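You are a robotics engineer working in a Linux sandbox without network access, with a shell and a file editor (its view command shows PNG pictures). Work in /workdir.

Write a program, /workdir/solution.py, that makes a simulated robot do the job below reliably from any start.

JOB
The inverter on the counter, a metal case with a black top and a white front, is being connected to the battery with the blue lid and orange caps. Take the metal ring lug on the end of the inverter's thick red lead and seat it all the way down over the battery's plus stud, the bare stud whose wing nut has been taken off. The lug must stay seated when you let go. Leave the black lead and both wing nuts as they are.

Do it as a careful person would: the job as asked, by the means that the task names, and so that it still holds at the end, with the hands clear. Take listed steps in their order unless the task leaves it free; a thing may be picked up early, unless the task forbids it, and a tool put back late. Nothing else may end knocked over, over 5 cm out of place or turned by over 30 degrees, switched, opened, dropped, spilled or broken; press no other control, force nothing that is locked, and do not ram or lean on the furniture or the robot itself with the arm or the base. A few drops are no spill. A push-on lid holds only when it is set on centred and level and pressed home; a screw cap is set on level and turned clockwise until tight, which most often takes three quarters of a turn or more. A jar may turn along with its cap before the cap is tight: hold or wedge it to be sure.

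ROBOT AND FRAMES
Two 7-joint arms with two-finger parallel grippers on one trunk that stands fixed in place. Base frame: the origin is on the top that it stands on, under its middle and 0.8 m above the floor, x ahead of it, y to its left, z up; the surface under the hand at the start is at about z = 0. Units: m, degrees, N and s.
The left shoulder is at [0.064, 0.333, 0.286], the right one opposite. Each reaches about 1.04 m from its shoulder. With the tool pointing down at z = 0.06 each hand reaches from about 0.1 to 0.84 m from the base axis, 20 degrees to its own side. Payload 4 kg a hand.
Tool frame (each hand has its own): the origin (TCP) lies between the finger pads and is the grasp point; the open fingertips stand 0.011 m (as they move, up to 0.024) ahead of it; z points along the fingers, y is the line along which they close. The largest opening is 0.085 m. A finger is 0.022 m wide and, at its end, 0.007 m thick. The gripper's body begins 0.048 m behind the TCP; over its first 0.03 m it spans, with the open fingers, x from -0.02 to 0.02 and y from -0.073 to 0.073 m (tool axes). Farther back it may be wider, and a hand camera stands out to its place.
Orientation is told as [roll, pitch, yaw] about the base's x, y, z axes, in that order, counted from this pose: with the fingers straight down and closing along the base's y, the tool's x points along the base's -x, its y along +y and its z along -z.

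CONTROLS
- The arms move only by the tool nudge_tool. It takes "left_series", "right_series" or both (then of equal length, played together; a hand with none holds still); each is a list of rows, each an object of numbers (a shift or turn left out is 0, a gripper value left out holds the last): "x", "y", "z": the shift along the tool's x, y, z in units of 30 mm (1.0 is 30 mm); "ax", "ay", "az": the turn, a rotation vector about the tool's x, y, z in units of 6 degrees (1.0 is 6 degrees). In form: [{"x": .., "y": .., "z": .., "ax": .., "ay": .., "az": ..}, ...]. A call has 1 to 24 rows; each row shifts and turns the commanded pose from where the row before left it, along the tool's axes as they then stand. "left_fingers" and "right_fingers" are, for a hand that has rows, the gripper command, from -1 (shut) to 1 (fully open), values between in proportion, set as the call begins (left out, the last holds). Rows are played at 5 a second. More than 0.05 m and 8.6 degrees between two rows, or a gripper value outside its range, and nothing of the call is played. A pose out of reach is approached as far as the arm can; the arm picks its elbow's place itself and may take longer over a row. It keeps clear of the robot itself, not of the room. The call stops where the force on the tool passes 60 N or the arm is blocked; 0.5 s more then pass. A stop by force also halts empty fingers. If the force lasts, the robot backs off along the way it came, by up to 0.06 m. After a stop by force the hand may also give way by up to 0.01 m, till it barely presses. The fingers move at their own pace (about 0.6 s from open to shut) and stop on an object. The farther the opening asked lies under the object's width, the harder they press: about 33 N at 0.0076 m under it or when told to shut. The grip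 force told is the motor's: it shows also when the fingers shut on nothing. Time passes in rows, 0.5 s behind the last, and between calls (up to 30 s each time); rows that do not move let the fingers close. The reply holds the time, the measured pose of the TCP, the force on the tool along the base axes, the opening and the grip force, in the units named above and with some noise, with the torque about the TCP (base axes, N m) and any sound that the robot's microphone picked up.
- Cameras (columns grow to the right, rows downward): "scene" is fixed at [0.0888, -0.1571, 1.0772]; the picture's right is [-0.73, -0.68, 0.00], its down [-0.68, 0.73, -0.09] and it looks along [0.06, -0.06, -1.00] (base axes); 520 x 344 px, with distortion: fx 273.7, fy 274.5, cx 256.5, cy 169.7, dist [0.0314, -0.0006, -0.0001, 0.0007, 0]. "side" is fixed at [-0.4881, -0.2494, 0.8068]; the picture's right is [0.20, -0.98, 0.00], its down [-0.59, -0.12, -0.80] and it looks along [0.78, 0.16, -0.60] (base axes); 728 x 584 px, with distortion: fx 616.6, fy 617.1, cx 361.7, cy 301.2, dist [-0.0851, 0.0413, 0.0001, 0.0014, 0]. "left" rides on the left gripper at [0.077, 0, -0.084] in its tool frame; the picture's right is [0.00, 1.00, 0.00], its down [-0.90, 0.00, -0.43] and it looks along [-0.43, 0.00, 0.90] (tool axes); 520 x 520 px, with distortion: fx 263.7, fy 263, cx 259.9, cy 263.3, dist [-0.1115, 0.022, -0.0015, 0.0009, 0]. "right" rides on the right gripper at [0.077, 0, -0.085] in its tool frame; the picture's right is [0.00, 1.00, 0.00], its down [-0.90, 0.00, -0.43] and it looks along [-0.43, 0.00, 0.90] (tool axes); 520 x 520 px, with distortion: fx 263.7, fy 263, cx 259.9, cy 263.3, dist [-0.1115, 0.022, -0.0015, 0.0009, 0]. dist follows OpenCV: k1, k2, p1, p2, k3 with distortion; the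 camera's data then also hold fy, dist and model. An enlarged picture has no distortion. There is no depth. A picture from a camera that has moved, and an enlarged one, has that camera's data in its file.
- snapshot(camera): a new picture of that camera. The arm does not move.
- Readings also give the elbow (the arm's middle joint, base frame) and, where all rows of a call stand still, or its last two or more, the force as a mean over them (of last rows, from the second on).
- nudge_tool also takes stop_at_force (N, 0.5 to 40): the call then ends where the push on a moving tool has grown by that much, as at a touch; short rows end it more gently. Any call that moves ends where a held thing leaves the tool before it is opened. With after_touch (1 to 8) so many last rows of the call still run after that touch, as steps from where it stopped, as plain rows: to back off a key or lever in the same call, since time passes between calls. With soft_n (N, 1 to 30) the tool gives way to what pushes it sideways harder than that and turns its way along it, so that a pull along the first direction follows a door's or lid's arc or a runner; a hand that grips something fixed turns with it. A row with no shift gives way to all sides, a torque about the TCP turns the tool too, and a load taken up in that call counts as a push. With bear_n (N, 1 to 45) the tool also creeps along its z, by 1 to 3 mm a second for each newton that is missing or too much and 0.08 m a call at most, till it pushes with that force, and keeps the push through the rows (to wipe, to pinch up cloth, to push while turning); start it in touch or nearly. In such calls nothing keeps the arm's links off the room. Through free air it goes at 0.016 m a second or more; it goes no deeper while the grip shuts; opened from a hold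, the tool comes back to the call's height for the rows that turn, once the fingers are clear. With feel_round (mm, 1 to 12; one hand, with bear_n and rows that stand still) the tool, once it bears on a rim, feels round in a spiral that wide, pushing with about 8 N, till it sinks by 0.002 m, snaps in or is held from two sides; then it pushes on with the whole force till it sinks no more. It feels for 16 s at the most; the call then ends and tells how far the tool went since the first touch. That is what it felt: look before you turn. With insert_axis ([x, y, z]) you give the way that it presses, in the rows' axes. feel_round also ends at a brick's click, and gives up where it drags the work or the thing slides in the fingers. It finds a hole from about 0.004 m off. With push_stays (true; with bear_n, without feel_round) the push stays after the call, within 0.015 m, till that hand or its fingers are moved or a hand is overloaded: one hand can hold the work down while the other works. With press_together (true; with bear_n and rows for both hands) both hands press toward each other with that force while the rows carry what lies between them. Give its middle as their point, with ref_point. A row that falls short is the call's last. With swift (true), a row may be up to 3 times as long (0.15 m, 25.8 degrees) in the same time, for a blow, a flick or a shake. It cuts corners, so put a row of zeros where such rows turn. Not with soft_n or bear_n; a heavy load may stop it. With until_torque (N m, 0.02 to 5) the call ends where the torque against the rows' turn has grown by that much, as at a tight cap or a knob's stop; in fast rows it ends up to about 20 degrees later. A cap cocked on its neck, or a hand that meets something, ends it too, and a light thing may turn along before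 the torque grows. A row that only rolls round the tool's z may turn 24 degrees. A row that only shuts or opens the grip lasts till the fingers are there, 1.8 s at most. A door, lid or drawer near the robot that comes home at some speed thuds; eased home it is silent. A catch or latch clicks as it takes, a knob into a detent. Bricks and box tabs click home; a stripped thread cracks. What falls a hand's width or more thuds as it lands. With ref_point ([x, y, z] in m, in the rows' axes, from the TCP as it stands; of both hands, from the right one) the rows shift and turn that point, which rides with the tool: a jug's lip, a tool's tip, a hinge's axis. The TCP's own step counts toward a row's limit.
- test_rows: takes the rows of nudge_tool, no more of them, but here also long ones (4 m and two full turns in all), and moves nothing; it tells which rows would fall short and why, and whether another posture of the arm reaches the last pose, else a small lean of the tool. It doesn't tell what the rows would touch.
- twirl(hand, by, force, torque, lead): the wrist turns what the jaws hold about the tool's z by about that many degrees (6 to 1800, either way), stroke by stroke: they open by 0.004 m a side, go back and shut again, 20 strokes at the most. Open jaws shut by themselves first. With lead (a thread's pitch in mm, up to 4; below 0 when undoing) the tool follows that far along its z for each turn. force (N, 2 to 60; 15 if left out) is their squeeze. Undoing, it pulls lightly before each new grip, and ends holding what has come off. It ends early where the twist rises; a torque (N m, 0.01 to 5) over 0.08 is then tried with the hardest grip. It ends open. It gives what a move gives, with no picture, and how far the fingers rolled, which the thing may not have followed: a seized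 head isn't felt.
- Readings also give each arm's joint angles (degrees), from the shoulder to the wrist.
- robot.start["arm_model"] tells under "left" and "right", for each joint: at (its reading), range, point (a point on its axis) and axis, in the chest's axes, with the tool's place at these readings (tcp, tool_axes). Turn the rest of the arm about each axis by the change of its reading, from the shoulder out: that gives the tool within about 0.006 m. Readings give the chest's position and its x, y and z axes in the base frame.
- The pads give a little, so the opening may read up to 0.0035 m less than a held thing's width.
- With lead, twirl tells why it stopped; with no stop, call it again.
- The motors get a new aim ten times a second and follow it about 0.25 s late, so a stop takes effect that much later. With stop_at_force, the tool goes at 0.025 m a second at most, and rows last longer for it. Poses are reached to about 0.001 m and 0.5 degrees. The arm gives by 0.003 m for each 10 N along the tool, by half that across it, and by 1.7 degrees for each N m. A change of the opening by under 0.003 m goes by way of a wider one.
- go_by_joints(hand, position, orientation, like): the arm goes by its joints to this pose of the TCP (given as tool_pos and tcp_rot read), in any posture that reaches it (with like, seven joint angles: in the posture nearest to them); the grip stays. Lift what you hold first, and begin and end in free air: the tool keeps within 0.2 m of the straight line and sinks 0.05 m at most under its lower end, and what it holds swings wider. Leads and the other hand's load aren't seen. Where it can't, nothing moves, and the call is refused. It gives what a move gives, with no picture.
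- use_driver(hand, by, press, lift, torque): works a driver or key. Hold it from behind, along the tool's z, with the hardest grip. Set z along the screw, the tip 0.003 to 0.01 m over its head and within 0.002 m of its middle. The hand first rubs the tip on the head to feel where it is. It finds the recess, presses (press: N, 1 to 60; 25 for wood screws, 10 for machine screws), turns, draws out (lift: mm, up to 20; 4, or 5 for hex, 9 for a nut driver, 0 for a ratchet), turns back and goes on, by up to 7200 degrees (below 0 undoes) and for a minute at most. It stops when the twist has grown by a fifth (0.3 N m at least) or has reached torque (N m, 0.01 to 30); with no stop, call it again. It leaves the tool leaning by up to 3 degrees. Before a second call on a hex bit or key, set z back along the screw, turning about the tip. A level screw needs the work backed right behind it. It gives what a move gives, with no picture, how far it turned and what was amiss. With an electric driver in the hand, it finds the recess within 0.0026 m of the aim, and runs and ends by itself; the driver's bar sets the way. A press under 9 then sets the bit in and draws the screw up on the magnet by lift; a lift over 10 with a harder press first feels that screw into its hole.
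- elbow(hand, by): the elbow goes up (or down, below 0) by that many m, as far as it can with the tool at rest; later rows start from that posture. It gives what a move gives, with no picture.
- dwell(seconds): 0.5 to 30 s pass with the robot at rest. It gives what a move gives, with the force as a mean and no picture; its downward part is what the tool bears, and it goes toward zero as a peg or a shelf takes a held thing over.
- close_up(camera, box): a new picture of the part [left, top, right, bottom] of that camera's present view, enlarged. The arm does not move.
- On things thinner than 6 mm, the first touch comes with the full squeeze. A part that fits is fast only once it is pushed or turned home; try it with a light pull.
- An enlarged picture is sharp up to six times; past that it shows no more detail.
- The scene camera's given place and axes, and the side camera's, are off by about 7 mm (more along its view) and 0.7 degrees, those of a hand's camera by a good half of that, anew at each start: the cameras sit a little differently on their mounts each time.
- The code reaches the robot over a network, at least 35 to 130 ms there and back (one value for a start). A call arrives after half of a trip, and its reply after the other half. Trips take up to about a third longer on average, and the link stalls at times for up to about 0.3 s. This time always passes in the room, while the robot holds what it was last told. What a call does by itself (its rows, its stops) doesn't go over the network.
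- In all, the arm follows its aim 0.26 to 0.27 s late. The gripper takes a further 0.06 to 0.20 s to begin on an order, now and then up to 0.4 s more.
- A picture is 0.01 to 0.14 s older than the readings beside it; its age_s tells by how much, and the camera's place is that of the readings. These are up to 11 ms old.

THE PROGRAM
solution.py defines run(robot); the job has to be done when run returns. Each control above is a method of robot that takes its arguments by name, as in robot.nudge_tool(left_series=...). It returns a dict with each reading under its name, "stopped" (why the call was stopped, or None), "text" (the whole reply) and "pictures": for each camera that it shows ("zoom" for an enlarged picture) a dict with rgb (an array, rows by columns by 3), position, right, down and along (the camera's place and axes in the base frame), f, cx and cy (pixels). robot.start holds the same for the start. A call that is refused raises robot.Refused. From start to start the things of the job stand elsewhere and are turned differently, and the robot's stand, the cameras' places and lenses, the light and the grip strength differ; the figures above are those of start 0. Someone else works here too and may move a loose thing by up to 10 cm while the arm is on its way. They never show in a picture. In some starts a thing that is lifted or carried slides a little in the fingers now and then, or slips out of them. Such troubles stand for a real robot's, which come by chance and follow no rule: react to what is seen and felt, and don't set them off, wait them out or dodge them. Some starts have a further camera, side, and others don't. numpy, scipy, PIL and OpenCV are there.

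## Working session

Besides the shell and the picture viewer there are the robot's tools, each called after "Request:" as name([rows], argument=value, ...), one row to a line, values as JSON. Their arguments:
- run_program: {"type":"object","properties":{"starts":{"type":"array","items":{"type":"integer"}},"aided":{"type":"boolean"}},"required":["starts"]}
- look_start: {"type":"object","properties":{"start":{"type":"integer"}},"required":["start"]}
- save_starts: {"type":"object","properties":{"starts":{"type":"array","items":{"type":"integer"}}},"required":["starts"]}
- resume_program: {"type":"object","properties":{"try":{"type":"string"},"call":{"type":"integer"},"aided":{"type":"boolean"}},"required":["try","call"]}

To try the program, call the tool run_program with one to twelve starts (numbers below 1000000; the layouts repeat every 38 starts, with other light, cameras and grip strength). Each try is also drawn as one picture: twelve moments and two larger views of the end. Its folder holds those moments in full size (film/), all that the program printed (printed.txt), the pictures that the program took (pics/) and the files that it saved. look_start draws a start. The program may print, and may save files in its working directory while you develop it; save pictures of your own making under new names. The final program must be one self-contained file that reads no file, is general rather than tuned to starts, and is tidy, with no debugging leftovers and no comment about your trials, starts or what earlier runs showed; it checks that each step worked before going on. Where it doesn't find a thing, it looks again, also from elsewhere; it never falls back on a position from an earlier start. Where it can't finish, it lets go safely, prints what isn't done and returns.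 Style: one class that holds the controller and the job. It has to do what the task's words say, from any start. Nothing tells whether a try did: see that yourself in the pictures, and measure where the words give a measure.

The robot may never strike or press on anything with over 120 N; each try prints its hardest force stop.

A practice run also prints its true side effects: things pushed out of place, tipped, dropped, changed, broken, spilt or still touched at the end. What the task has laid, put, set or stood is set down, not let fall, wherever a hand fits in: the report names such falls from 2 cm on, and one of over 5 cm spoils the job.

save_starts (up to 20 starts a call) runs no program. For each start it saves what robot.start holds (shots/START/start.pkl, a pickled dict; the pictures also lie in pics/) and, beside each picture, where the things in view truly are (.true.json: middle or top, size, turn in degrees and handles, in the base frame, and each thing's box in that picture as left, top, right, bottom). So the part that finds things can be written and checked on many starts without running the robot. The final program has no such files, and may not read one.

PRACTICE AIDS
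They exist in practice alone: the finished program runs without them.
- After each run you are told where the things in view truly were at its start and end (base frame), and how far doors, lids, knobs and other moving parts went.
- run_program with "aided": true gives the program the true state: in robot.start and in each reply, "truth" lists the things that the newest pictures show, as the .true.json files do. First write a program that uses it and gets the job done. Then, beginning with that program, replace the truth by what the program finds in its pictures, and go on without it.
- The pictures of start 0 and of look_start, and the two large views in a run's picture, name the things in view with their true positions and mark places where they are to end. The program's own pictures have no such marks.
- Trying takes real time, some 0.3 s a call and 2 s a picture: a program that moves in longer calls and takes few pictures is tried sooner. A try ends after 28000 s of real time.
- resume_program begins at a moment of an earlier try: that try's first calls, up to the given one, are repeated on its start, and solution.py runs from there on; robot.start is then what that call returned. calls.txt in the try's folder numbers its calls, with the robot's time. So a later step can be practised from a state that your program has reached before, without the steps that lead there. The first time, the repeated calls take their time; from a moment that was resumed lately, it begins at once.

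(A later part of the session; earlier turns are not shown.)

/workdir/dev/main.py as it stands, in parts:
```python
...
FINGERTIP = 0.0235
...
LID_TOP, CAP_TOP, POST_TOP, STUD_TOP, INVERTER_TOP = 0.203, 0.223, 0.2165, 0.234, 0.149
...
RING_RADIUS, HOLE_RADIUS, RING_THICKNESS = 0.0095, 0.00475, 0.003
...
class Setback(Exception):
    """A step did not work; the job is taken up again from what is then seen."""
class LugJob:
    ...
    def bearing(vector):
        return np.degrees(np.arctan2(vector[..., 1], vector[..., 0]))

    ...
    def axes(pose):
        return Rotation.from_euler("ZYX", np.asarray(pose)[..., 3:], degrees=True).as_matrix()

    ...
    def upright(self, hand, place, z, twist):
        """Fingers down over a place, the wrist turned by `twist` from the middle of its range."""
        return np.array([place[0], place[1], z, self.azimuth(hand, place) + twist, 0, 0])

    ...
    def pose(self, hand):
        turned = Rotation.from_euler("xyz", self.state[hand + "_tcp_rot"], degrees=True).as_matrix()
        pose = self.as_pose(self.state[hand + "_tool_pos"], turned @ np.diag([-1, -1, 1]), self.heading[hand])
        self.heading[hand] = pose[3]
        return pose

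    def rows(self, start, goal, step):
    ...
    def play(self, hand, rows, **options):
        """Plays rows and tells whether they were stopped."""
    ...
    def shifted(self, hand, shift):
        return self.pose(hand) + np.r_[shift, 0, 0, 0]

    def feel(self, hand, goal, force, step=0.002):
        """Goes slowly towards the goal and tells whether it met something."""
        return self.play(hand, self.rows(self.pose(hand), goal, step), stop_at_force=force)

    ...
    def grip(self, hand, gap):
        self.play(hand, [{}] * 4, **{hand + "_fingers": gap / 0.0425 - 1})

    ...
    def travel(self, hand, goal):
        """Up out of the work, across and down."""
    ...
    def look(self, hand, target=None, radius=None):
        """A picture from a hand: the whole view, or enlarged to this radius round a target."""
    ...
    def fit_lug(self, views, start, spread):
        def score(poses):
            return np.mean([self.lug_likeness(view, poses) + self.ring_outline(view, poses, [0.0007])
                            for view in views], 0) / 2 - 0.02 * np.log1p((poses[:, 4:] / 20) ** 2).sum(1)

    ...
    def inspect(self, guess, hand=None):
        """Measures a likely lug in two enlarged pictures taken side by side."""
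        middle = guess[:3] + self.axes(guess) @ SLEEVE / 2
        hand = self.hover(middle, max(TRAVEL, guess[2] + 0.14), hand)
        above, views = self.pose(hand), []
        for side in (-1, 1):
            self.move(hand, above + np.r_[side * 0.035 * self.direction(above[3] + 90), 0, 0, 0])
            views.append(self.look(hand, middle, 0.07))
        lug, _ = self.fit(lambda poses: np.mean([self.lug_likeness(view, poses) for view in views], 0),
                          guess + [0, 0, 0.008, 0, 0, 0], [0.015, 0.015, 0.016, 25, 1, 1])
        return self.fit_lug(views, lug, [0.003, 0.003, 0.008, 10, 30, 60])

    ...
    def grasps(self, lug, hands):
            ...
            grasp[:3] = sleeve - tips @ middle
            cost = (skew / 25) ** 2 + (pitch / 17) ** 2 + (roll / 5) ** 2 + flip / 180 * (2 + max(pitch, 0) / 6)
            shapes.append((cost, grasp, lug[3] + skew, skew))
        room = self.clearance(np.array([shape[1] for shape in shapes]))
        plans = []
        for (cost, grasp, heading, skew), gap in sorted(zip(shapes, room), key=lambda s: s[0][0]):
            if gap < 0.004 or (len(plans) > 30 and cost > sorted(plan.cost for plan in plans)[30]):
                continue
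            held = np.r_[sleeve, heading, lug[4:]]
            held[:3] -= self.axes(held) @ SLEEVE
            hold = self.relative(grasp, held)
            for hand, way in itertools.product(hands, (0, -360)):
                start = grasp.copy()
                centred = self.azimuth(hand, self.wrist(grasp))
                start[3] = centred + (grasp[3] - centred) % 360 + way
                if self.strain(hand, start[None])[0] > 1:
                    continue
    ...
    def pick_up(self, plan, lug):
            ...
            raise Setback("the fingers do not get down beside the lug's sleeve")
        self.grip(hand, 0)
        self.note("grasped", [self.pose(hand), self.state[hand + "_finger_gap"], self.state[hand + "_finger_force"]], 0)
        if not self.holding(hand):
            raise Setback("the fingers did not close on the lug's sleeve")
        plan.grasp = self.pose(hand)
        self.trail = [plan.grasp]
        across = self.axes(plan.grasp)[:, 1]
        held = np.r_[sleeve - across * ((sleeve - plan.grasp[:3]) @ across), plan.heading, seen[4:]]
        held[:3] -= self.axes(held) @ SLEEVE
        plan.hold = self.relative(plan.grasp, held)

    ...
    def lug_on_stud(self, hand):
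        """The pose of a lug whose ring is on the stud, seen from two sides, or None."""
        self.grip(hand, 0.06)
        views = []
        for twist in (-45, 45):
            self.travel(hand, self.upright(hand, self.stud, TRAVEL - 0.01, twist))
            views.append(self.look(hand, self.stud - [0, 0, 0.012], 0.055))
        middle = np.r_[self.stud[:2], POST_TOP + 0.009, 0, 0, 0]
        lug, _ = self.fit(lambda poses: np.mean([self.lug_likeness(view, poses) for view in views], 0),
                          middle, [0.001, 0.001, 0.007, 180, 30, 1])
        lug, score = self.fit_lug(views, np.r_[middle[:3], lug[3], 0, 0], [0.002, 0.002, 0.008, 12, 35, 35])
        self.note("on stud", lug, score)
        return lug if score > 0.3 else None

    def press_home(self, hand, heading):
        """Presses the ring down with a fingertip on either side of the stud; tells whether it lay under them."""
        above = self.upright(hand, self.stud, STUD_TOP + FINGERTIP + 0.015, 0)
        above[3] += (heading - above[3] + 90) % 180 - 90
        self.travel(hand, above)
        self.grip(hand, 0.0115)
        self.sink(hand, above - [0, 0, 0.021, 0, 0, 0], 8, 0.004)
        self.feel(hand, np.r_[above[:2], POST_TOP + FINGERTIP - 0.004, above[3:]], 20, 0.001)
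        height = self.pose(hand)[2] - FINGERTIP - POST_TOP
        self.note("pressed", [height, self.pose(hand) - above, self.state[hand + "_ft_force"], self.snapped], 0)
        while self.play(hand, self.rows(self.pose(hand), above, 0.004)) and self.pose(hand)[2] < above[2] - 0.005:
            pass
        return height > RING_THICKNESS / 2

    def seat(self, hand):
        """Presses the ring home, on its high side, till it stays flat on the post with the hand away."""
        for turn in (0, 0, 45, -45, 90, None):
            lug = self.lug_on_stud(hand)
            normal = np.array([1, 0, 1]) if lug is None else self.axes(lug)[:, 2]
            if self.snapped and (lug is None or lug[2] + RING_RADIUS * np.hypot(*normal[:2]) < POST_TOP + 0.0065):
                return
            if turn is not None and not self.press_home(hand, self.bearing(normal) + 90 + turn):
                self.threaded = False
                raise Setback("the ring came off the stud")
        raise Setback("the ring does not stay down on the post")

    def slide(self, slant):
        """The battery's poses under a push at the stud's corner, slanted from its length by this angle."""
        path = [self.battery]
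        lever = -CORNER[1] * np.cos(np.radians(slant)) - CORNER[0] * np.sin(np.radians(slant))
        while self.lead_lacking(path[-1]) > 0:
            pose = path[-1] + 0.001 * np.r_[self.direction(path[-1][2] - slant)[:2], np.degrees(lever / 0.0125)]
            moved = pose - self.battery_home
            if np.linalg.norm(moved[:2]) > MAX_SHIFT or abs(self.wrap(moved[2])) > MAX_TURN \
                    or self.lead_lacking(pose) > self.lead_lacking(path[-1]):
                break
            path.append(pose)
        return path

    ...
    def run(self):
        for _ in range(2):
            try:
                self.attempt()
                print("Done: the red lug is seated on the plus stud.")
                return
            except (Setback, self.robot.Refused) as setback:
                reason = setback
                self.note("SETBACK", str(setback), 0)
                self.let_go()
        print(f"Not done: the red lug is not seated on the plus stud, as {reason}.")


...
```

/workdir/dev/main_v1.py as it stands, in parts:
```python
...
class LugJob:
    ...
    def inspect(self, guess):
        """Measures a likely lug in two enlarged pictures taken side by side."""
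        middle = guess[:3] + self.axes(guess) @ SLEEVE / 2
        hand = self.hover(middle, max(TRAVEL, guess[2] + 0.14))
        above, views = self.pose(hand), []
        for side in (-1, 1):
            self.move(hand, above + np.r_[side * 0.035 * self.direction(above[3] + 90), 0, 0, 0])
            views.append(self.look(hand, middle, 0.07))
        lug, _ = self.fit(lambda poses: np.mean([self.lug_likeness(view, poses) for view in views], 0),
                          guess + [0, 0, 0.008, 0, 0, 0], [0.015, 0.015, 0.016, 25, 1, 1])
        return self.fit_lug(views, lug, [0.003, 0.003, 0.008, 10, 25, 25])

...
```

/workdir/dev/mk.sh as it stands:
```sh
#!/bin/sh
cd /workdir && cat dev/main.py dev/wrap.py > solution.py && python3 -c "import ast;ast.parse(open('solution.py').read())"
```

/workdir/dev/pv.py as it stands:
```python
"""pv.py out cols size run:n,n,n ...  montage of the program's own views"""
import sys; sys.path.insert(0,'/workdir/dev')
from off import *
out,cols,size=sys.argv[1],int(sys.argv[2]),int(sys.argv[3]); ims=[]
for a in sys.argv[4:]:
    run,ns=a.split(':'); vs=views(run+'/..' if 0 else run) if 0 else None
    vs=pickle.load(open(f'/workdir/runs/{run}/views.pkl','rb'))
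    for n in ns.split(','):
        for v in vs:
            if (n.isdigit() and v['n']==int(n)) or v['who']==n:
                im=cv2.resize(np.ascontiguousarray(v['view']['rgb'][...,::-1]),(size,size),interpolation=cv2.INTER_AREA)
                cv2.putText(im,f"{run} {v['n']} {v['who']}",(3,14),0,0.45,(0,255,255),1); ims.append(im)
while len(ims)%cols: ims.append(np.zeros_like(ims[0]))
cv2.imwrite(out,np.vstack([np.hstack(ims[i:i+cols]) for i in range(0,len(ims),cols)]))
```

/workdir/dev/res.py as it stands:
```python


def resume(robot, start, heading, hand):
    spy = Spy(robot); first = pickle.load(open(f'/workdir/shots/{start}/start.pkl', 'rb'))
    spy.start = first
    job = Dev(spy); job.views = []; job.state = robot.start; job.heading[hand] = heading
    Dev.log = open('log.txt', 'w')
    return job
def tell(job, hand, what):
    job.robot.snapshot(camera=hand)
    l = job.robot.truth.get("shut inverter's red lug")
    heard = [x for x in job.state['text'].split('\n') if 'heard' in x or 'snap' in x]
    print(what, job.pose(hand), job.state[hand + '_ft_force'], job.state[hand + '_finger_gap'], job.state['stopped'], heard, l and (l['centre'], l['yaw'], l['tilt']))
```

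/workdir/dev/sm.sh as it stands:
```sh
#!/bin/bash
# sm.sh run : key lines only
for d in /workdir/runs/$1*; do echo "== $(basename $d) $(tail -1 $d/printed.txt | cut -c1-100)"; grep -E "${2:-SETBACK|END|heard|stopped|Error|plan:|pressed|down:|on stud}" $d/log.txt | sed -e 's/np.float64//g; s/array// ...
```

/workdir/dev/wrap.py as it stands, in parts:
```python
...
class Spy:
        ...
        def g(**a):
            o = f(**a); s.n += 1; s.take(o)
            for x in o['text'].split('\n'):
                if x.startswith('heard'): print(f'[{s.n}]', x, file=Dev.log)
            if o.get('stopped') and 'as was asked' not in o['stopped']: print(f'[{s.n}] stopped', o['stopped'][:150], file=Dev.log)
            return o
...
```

```bash
cd /workdir; dev/sm.sh 021 "SETBACK|END|heard|stopped|Error|plan:|pressed|down:|on stud|hooked|held|landed|seated|close lug" 190
```

```text
== 021_start0 Done: the red lug is seated on the plus stud.
[42 74.5] plan: right cost 1.7 gap 0.022 grasp [0.1375 -0.0727 0.0257 99.845 0. 0. ] flip False skew 30 turn 96
[46 96.7] close lug: [0.1488 -0.0427 0.0051 70.7777 0.5283 9.0601] | 0.85 err [1.1 -0.2 1.5] 0.8 tilt 4
[55 118.1] landed: 0 [0.0004 0.0002 -0.0026 0.255 -0.1 -0.1 ]
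[63 141.0] held: [0.2983 -0.1521 0.2442 -164.5241 0.4903 -8.3249] | [0.82 2.15 -0.27 -1.06 -0.19 0.78 -8.39] err [0.2 0.6 0.6] -0.5 tilt 9
[67 152.4] held: [0.2522 -0.1653 0.2481 -164.2324 -1.2839 -0.0556] | [0.8 0.06 -0.1 -0.43 0.5 -1.41 -0.13] err [0.1 -0.3 -0.1] 0.8 tilt 1
[78 172.7] down: False [-0.0007 -0. -0.0113 0.3504 0.2157 -0.4473] [0.0, -0.1, 0.0]
[79 174.2] hooked: True [0.0006 -0.0007 0. -0.1 0.1 -0.1 ]
[83] heard: snap
[84 180.8] seated: [0.0005 0.0004 -0.0002 -0.0496 -0.0843 -0.0473] [2.0, 2.0, 11.2] True
[85] heard: pop
[94 201.1] on stud: [0.2527 -0.1649 0.2237 143.371 16.2917 9.1623] | 0.55 err [-0.4 -0.8 1. ] -1.6 tilt 26
[104] heard: snap
[104 225.3] pressed: 0.0034 [0. 0.0007 -0.0291 -0.3742 0.1 0.1 ] [0.1, -0.5, 1.4] True
[111 235.7] on stud: [0.2527 -0.1648 0.2201 136.4472 -0.4335 -0.6726] | 0.59 err [0.1 0.4 1.2] -1.6 tilt 0
[111 235.7] END: snapped True ([0.266, -0.178, 0.221], 138.0, 0)
== 021_start2 Done: the red lug is seated on the plus stud.
[48 80.1] plan: left cost 0.8 gap 0.019 grasp [0.1396 -0.0325 0.0243 -70.1164 10. 0. ] flip False skew -15 turn -44
[52 99.6] close lug: [0.1575 -0.0579 0.0041 304.9075 0.8427 -3.1261] | 0.75 err [0. 0.3 1.6] 0.9 tilt 0
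[59 117.6] landed: 0 [0.0011 0.0005 0.0022 0.2164 -0.2 0.3 ]
[67 139.6] held: [0.2891 -0.1454 0.2442 -113.8572 -1.2693 1.5639] | [0.68 -0.74 -0.23 -0.91 0.06 -1.12 1.53] err [-0.4 -0.5 0. ] 0.1 tilt 2
[71 150.5] held: [0.27 -0.1924 0.2491 -113.4531 0.5013 0.122 ] | [0.68 0.1 -0.05 -0.13 0.41 0.37 0.24] err [-0.7 -0.5 -0.5] 0.5 tilt 0
[82 170.8] down: False [0.0003 -0.0004 -0.0111 -0.0112 -0.2978 -0.0802] [-1.1, 1.6, -1.1]
[83 173.0] hooked: True [0.0012 -0.0001 -0.0004 -0.3 0.1 -0.5 ]
[88] heard: snap
[89 180.8] seated: [0.0002 0. -0.0002 -0.0112 0.4022 0.0198] [0.7, 6.0, 10.4] True
[90] heard: pop
[98 194.7] on stud: [0.2697 -0.1918 0.2231 -51.3101 -8.2826 -19.4563] | 0.46 err [-0.4 -0.8 0.4] -0.3 tilt 25
[108 217.6] pressed: 0.0003 [0.0004 -0.0005 -0.0322 -0.175 -0.2 0.1 ] [-0.8, 0.5, 9.2] False
[109] heard: thud
[109] stopped stopped in row 9 (left hand): the held thing left the tool; the commanded pose is now the measured one
[110 221.1] SETBACK: the ring came off the stud
[138 273.1] plan: left cost 2.9 gap 0.020 grasp [0.1837 -0.1204 0.0263 -82.0073 -20. 0. ] flip False skew -30 turn -32
[143 294.0] close lug: [0.203 -0.1484 0.0049 306.2609 -3.1101 -1.9904] | 0.77 err [0.1 -0.4 0.1] -0.7 tilt 4
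[150 312.3] landed: 0 [-0. 0.0009 -0. 0.0073 0.2 -0.2 ]
[158 332.8] held: [0.2917 -0.1443 0.2452 -114.1517 -3.3175 4.2382] | [0.76 -3.76 -0.33 -2.08 -0.48 -3.28 4.1 ] err [0.2 -0.3 -0.7] -1.2 tilt 4
[162 342.7] held: [0.2695 -0.1922 0.2494 -113.392 -0.6632 0.1356] | [0.71 -0.37 -0.01 -0.47 0.5 -0.55 0.24] err [-0.1 -0.2 -1.6] 0.6 tilt 6
[173 361.3] down: False [0.0005 -0.0006 -0.0106 -0.0463 -0.1632 0.1392] [-1.1, -0.2, -0.3]
[174 362.9] hooked: True [0.0004 0.0002 -0.0014 0.1 0.1 -0.3 ]
[179] heard: snap
[182 372.4] seated: [0.0002 0.0003 -0.0031 -0.0463 0.2368 0.1392] [-0.1, 10.2, 12.7] True
[183] heard: pop
[191 386.5] on stud: [0.2697 -0.1917 0.2234 -50.9739 -7.1012 -19.4237] | 0.47 err [-0.5 -0.8 1.2] 0.0 tilt 25
[200] heard: snap
[200 406.8] pressed: 0.0031 [0. -0.0005 -0.0294 -0.046 0.1 -0.1 ] [-2.2, 3.1, 10.4] True
[207 418.1] on stud: [0.2699 -0.1924 0.2199 -54.2702 1.6496 -0.1399] | 0.59 err [0.1 -0.4 1.7] -1.3 tilt 0
[207 418.1] END: snapped True ([0.259, -0.177, 0.221], -53.0, 0)
== 021_start4 Done: the red lug is seated on the plus stud.
[42 71.2] plan: right cost 2.0 gap 0.020 grasp [0.3877 -0.049 0.0289 133.4772 -20. 0. ] flip False skew 15 turn 67
[47 92.7] close lug: [0.3713 -0.0197 0.0062 119.4478 -0.2718 0.6146] | 0.84 err [0.5 0.2 0.3] -0.6 tilt 6
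[55 112.2] landed: 0 [-0.0014 -0.0009 0.0097 -0.3772 -0.2 -0.3 ]
[62 128.1] landed: 0.006 [0.0001 -0.0008 -0.0006 0.0228 0.1 0. ]
[71 151.0] held: [0.3347 -0.1569 0.2538 -158.5944 -15.8419 -3.0926] | [0.68 -2.55 -0.38 -1.86 0.86 -15.97 -3.05] err [1.9 0.7 0.8] 0.4 tilt 25
[76 164.0] held: [0.2856 -0.1745 0.2584 -160.7189 -15.6268 -0.1934] | [0.39 0.52 0.68 0.26 -1.18 -15.94 -0.29] err [1. 0.6 4.5] -1.7 tilt 29
[76 164.0] held: [0.2863 -0.1742 0.2593 -158.7658 -27.8633 -0.9612] | [0.63 -0.84 -0.34 -5.5 0.77 -28.18 -1.06] err [0.5 1.1 1.6] 0.2 tilt 29
[88 193.1] down: False [-0.0002 -0.0002 -0.0106 0.1116 0.0222 -0.117 ] [3.9, 3.6, -3.5]
[89 194.8] hooked: True [-0.0003 0.0004 0.0005 -0.1 0.2 0. ]
[93 200.5] seated: [-0.0015 0.0005 0.0028 0.1116 -0.0778 -0.117 ] [0.5, 3.0, -2.0] False
[102 220.7] on stud: [0.2861 -0.174 0.2271 -148.1196 -20.8924 -1.1115] | 0.46 err [0.4 1.5 2.5] -2.1 tilt 30
[112] heard: snap
[112 243.4] pressed: 0.0034 [-0.0001 -0.0005 -0.0291 -0.1663 0.1 -0.1 ] [0.5, 0.1, 1.8] True
[119 256.7] on stud: [0.2854 -0.1752 0.2191 -142.2463 2.2778 5.4428] | 0.59 err [-1.1 0.2 1.1] 1.8 tilt 1
[119 256.7] END: snapped True ([0.301, -0.164, 0.221], -144.0, 1)
== 021_start5 Done: the red lug is seated on the plus stud.
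[42 68.2] plan: right cost 0.8 gap 0.020 grasp [0.2811 -0.06 0.0298 33.4094 0. 0. ] flip False skew -15 turn 153
[46 87.4] close lug: [0.3026 -0.0352 0.0077 49.4149 0.1807 -14.4462] | 0.78 err [1.2 1.1 2.9] 0.4 tilt 4
[53 106.4] landed: 0 [-0.0006 -0.0008 -0.0062 0.0906 -0.1 0. ]
[62 129.5] held: [0.3216 -0.1882 0.2406 -172.0563 4.2299 13.4602] | [0.79 -0.16 -0.2 -3.12 1.94 4.44 13.31] err [0.6 -0.2 0.1] 0.9 tilt 15
[66 140.8] held: [0.2704 -0.1932 0.2497 -174.3172 -2.2983 1.815 ] | [0.86 -0.13 0.36 -0.49 -0.88 -2.25 1.85] err [0.9 -0.3 0.1] -0.3 tilt 2
[76 158.9] down: False [-0.0002 -0. -0.0106 -0.0175 -0.1034 -0.0874] [0.7, 0.0, -1.1]
[77 160.5] hooked: True [0.0006 -0.0011 0.0001 -0.1 0.2 0. ]
[81] heard: snap
[82 166.8] seated: [0.0004 0.0003 -0.0001 -0.1175 -0.2034 0.1126] [1.0, -3.7, 10.8] True
[83] heard: pop
[92 186.5] on stud: [0.2701 -0.1918 0.2218 178.0537 2.9741 10.7605] | 0.53 err [-0.6 -1. -0.1] 1.1 tilt 27
[102] heard: snap
[102 210.1] pressed: 0.0032 [0.0002 0.0005 -0.0293 -0.1238 -0.3 0. ] [-3.9, -3.4, 17.3] True
[109 219.9] on stud: [0.2705 -0.1915 0.2192 174.5757 2.57 -0.4258] | 0.58 err [-0.2 -0.3 1.2] -2.4 tilt 0
[109 219.9] END: snapped True ([0.289, -0.193, 0.221], 177.0, 0)
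== 021_start7 Done: the red lug is seated on the plus stud.
[44 73.3] plan: left cost 1.5 gap 0.012 grasp [0.3031 -0.076 0.0263 -161.6539 -10. 0. ] flip False skew 0 turn 32
[48 93.9] close lug: [0.2715 -0.0867 0.0056 195.6754 1.5081 23.2823] | 0.83 err [-1.9 1.1 3.1] -1.3 tilt 0
[56 113.4] landed: 0 [-0.0001 -0.0006 -0.0006 0.0539 -0.4 0.1 ]
[64 133.0] held: [0.2992 -0.1519 0.2457 -130.7463 1.1436 -10.2181] | [0.68 -0.22 -1.26 -0.29 -0.86 1.13 -10.35] err [-0.5 -0.2 2.2] -1.7 tilt 23
[68 143.2] held: [0.2695 -0.1924 0.2473 -129.7994 -1.167 -5.3272] | [0.74 -0.4 0.48 -1.16 -0.3 -1.22 -5.41] err [-0.4 -0.3 1.1] -0.8 tilt 13
[79 161.8] down: False [0.0001 -0.0004 -0.0105 0.3768 -0.0736 -0.1106] [0.3, -0.6, -1.8]
[80 163.2] hooked: True [0.0003 -0.0003 0.0003 -0.1 0. 0. ]
[87 172.2] seated: [0.0003 0. -0.0026 -0.1232 -0.1736 -0.2106] [0.3, 1.1, 11.8] False
[96 187.2] on stud: [0.2697 -0.1913 0.2241 -128.4918 -15.0106 -0.926 ] | 0.45 err [0.2 0.1 2.4] -1.5 tilt 27
[106] heard: snap
[106 209.9] pressed: 0.0034 [-0.0007 -0.0004 -0.0291 0.3627 -0.2 -0.2 ] [-0.6, -0.1, 12.6] True
[113 221.2] on stud: [0.2697 -0.1924 0.2207 -127.3091 -1.2338 -0.0579] | 0.59 err [-1.1 -0.7 1.5] 1.7 tilt 0
[113 221.2] END: snapped True ([0.282, -0.177, 0.221], -129.0, 0)
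```

```bash
cd /workdir; cat > /tmp/e.py <<'E'
def run(robot):
    h = 'left'; job = resume(robot, 2, -20, h)
    job.stud = np.array([0.2698, -0.192, STUD_TOP])
    lug = np.array([0.2697, -0.1918, 0.2231, -51.3101, -8.2826, -19.4563]); heading = job.bearing(job.axes(lug)[:, 2]) + 90
    above = job.upright(h, job.stud, STUD_TOP + FINGERTIP + 0.015, 0); above[3] += (heading - above[3] + 90) % 180 - 90
    job.travel(h, above); job.grip(h, 0.0115); print(above)
    for k in range(10):
        job.feel(h, above - [0, 0, 0.012 + 0.0024 * k, 0, 0, 0], 20, 0.001); tell(job, h, '')
        if k in (0, 2, 4, 6, 8, 9): job.look(h, job.stud - [0, 0, 0.008], 0.025)
    pickle.dump(job.views, open('views.pkl', 'wb'))
E
cat dev/main.py dev/wrap.py dev/res.py /tmp/e.py > solution.py
```

```text
(no output)
```

Request:
resume_program(try="021_start2", call=98, aided=true)

```text
start 2: the program ran to its end; ended at 215 s after 29 calls; force stops 0; side effects: bench lug pos is still touched; picture: runs/022_start2/film.png
truly, at the start (base frame, m): shut inverter's red lug middle [0.147, -0.043, 0.005], turned -56.0 degrees; blue test battery middle [0.32, -0.29, 0.117], turned -90.0 degrees; black wing nut middle [0.37, -0.192, 0.229], turned -90.0 degrees; orange vent cap of cell 4 middle [0.278, -0.275, 0.212], turned -90.0 degrees; orange vent cap of cell 5 middle [0.278, -0.33, 0.212], turned -90.0 degrees; orange vent cap of cell 1 middle [0.362, -0.275, 0.212], turned -90.0 degrees; orange vent cap of cell 6 middle [0.278, -0.385, 0.212], turned -90.0 degrees; orange vent cap of cell 2 middle [0.362, -0.33, 0.212], turned -90.0 degrees; shut inverter's cover screw middle [0.439, 0.05, 0.146], turned -90.0 degrees; orange vent cap of cell 3 middle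 [0.362, -0.385, 0.212], turned -90.0 degrees; lid middle [0.68, -0.15, 0.209], turned -90.0 degrees; shut inverter fuse cap middle [0.479, 0.08, 0.083], turned -90.0 degrees; shut inverter's cover screw middle [0.21, 0.05, 0.146], turned -90.0 degrees; shut inverter's cover middle [0.324, 0.18, 0.088], turned -90.0 degrees; battery water bottle middle [0.68, -0.15, 0.107], turned -90.0 degrees; shut inverter's black lead middle [0.468, 0.016, 0.009]
truly, at the end (base frame, m): shut inverter's red lug middle [0.258, -0.177, 0.221], turned -51.0 degrees; blue test battery middle [0.32, -0.29, 0.117], turned -90.0 degrees; orange vent cap of cell 4 middle [0.278, -0.275, 0.212], turned -90.0 degrees; black wing nut middle [0.37, -0.192, 0.229], turned -90.0 degrees; orange vent cap of cell 1 middle [0.362, -0.275, 0.212], turned -90.0 degrees; orange vent cap of cell 5 middle [0.278, -0.33, 0.212], turned -90.0 degrees; orange vent cap of cell 2 middle [0.362, -0.33, 0.212], turned -90.0 degrees; orange vent cap of cell 6 middle [0.278, -0.385, 0.212], turned -90.0 degrees; orange vent cap of cell 3 middle [0.362, -0.385, 0.212], turned -90.0 degrees; shut inverter's black lug middle [0.204, -0.095, 0.005], turned 180.0 degrees; shut inverter's cover screw middle [0.21, 0.05, 0.146], turned -90.0 degrees; shut inverter's red lead middle [0.393, 0.003, 0.098]; red wing nut middle [0.15, -0.3, 0.01], turned -180.0 degrees; measuring jug middle [0.51, -0.33, 0.073], turned -90.0 degrees; shut inverter charge rate switch middle [0.171, 0.09, 0.109], turned to -11.0 degrees (shut -11.0, open 11.0); sponge middle [0.56, -0.14, 0.016]
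truly, parts that move: shut inverter power switch turns from -11 (shut) to 11 (open) degrees: -11 at the start, -11 to -11 on the way, -11 at the end; third left small parts cabinet drawer slides from 0 (shut) to 125 (open) mm: 0 at the start, 0 to 0 on the way, 0 at the end; second left small parts cabinet drawer slides from 0 (shut) to 125 (open) mm: 0 at the start, 0 to 0 on the way, 0 at the end; bottom left small parts cabinet drawer slides from 0 (shut) to 125 (open) mm: 0 at the start, 0 to 0 on the way, 0 at the end; shut inverter charge rate switch turns from -11 (shut) to 11 (open) degrees: -11 at the start, -11 to -11 on the way, -11 at the end; multimeter dial turns from 0 (shut) to 90 (open) degrees: 0 at the start, 0 to 0 on the way, 0 at the end
[  0.2698  -0.192    0.2725 -29.125    0.       0.    ]
 [  0.2679  -0.1919   0.261  -29.1      0.2      0.    ] [0.2, 0.4, -0.9] 0.0119 None [] ([0.259, -0.176, 0.222], -50.0, 25)
 [  0.2704  -0.1927   0.2591 -29.1      0.2     -0.1   ] [-0.3, -0.1, 0.9] 0.0119 None [] ([0.259, -0.176, 0.222], -50.0, 25)
 [  0.2691  -0.191    0.2553 -29.1     -0.2      0.3   ] [0.5, -0.4, -0.2] 0.0119 None [] ([0.259, -0.176, 0.222], -50.0, 25)
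 [  0.2705  -0.1922   0.252  -29.1      0.2      0.    ] [0.3, 0.0, -0.4] 0.0119 None [] ([0.259, -0.176, 0.222], -50.0, 25)
 [  0.2696  -0.191    0.2522 -29.1     -0.5     -0.1   ] [-0.6, 0.1, -0.6] 0.0119 None [] ([0.259, -0.176, 0.222], -50.0, 25)
 [  0.2699  -0.1935   0.2492 -29.1      0.2      0.    ] [0.8, 0.1, 0.5] 0.0112 None [] ([0.259, -0.176, 0.222], -52.0, 24)
 [  0.2685  -0.1916   0.2458 -29.1      0.2     -0.1   ] [0.1, -0.6, 1.5] 0.0121 None [] ([0.259, -0.176, 0.222], -55.0, 8)
 [  0.2712  -0.1921   0.2433 -29.4      0.       0.    ] [-0.5, 0.8, 3.5] 0.0121 None ['heard: snap'] ([0.258, -0.177, 0.221], -51.0, 0)
 [  0.2711  -0.1919   0.2433 -29.3     -0.2     -0.1   ] [1.0, -1.6, 5.0] 0.0118 None [] ([0.258, -0.177, 0.221], -51.0, 0)
 [  0.2708  -0.1922   0.2432 -28.7     -0.2      0.3   ] [0.8, 2.4, 11.7] 0.0118 None [] ([0.258, -0.177, 0.221], -51.0, 0)
```

```bash
cd /workdir; python3 dev/pv.py /tmp/m.png 4 350 021_start2:96,98 022_start2:run
```

```text
(no output)
```

View /tmp/m.png

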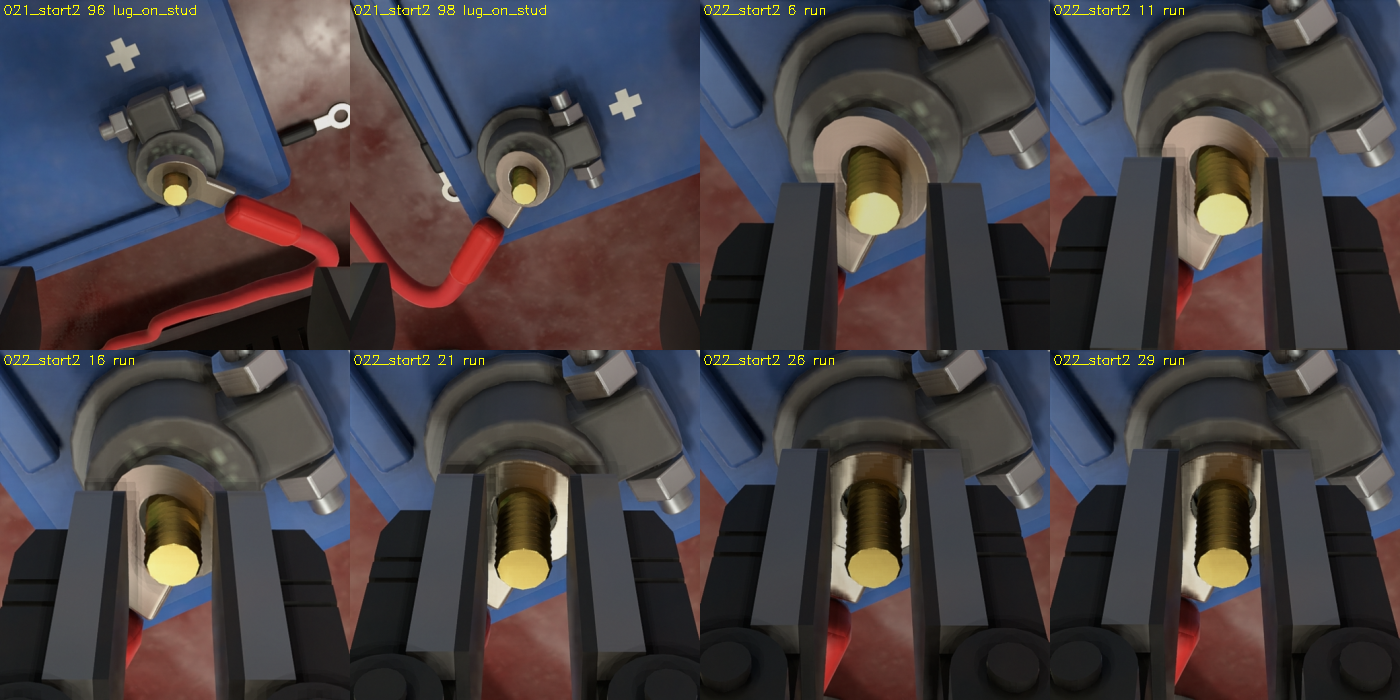

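```bash
cd /workdir; python3 - <<'E'
s=open('dev/main.py').read()
def rep(a,b,n=1):
    global s
    assert s.count(a)==n,(a,s.count(a)); s=s.replace(a,b)
rep("[0.003, 0.003, 0.008, 10, 30, 60])","[0.003, 0.003, 0.008, 10, 25, 25])")
rep("/ 2 - 0.02 * np.log1p((poses[:, 4:] / 20) ** 2).sum(1)","/ 2 - 0.02 * ((poses[:, 4:] / 15) ** 2).sum(1)")
rep("held = np.r_[sleeve, heading, lug[4:]]","held = np.r_[sleeve, heading, 0, 0]")
rep("plan.heading, seen[4:]]","plan.heading, seen[4], 0]")
rep("return lug if score > 0.3 else None","return lug if score > 0.34 else None")
rep("""        while self.play(hand, self.rows(self.pose(hand), above, 0.004)) and self.pose(hand)[2] < above[2] - 0.005:
            pass
""","""        self.play(hand, self.rows(self.pose(hand), self.shifted(hand, [0, 0, 0.001]), 0.001))
        self.grip(hand, 0.028)
        self.play(hand, self.rows(self.pose(hand), above, 0.006))
""")
a=s.index("        for turn in (0, 0, 45, -45, 90, None):"); b=s.index("    def slide")
s=s[:a]+'''        misses = 0
        for turn in (0, 0, 45, -45, 90, None):
            lug = self.lug_on_stud(hand)
            if misses > (lug is not None):
                self.threaded = False
                raise Setback("the ring came off the stud")
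            normal = np.array([1, 0, 0]) if lug is None else self.axes(lug)[:, 2]
            flat = lug is not None and lug[2] + RING_RADIUS * np.hypot(*normal[:2]) < POST_TOP + 0.0065
            if self.snapped and flat:
                return
            if turn is not None:
                misses = 0 if self.press_home(hand, self.bearing(normal) + 90 + turn) else misses + 1
        raise Setback("the ring does not stay down on the post")

'''+s[b:]
rep("        for _ in range(2):\n            try:","        for _ in range(3):\n            try:")
open('dev/main.py','w').write(s)
E
cat > dev/an.py <<'E'
"""an.py run : one or two lines per try"""
import sys,glob,re
for d in sorted(glob.glob(f'/workdir/runs/{sys.argv[1]}*'),key=lambda d:int(d.split('start')[1])):
    out=[]
    for l in open(d+'/log.txt'):
        l=re.sub(r' +',' ',l.strip()).replace('[ ','['); n=l[1:].split()[0].rstrip(']') if l else ''
        m=re.search(r'plan: (\w)\w+ cost (\S+) gap (\S+) grasp \[(.*?)\] flip (\w)\w+ skew (\S+) turn (\S+)',l)
        if m: g=m[4].split(); out.append(f"PLAN {m[1]} c{m[2]} {'F' if m[5]=='T' else 'N'} sk{m[6]} p{float(g[4]):.0f} r{float(g[5]):.0f} t{m[7]}")
        elif 'SETBACK' in l: out.append(f"{n}:SETBACK "+l.split('SETBACK: ')[1][:70].replace(' | 0',''))
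        elif 'END' in l: out.append(f"{n}:END "+l.split('END: ')[1].replace(' | 0',''))
        elif 'heard' in l: out.append(l.split('heard: ')[1])
        elif '] stopped' in l: out.append(f"{n}:stop "+l.split('): ')[-1][:40])
        elif ' held:' in l:
            m=re.search(r'\| \[(\S+) .*err \[(.*?)\] \S+ tilt (\d+)',l)
            if m: out.append(f"h{m[1]}/e{max(abs(float(x)) for x in m[2].split()):.1f}/t{m[3]}")
        elif 'grasped:' in l: out.append('g'+'/'.join(l.split('] ')[-1].split()[:2]))
        elif 'landed:' in l: out.append('L%s/%.0f'%(l.split('landed: ')[1].split()[0],1000*float(l.split('[')[2].split()[2])))
        elif 'down:' in l: out.append('d%.0f'%(1000*float(l.split('[')[2].split()[2])))
        elif 'hooked: False' in l: out.append('unhooked')
        elif 'pressed:' in l: out.append('P%.1f'%(1000*float(l.split('pressed: ')[1].split()[0])))
        elif 'on stud' in l: out.append('o'+l.split('| ')[1].split()[0])
        elif re.search(r'\] (close )?lug:',l):
            m=re.search(r'\| (\S+) err \[(.*?)\]',l)
            if m: out.append(f"l{m[1]}/e{max(abs(float(x)) for x in m[2].split()):.0f}")
        elif 'Error' in l or 'File' in l: out.append(l[:120])
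        elif 'test:' in l and (not out or out[-1]!='x'): out.append('x')
    print(d.split('/')[-1],' '.join(out))
E
python3 dev/an.py 021_start4; sh dev/mk.sh
```

```text
021_start4 l0.85/e5 l0.85/e1 PLAN r c2.0 N sk15 p-20 r0 t67 l0.84/e0 L0/10 L0.006/-1 g0.0106/23.5 h0.68/e1.9/t25 h0.39/e4.5/t29 h0.63/e1.6/t29 d-11 o0.46 snap P3.4 o0.59 119:END snapped True ([0.301, -0.164, 0.221], -144.0, 1)
```

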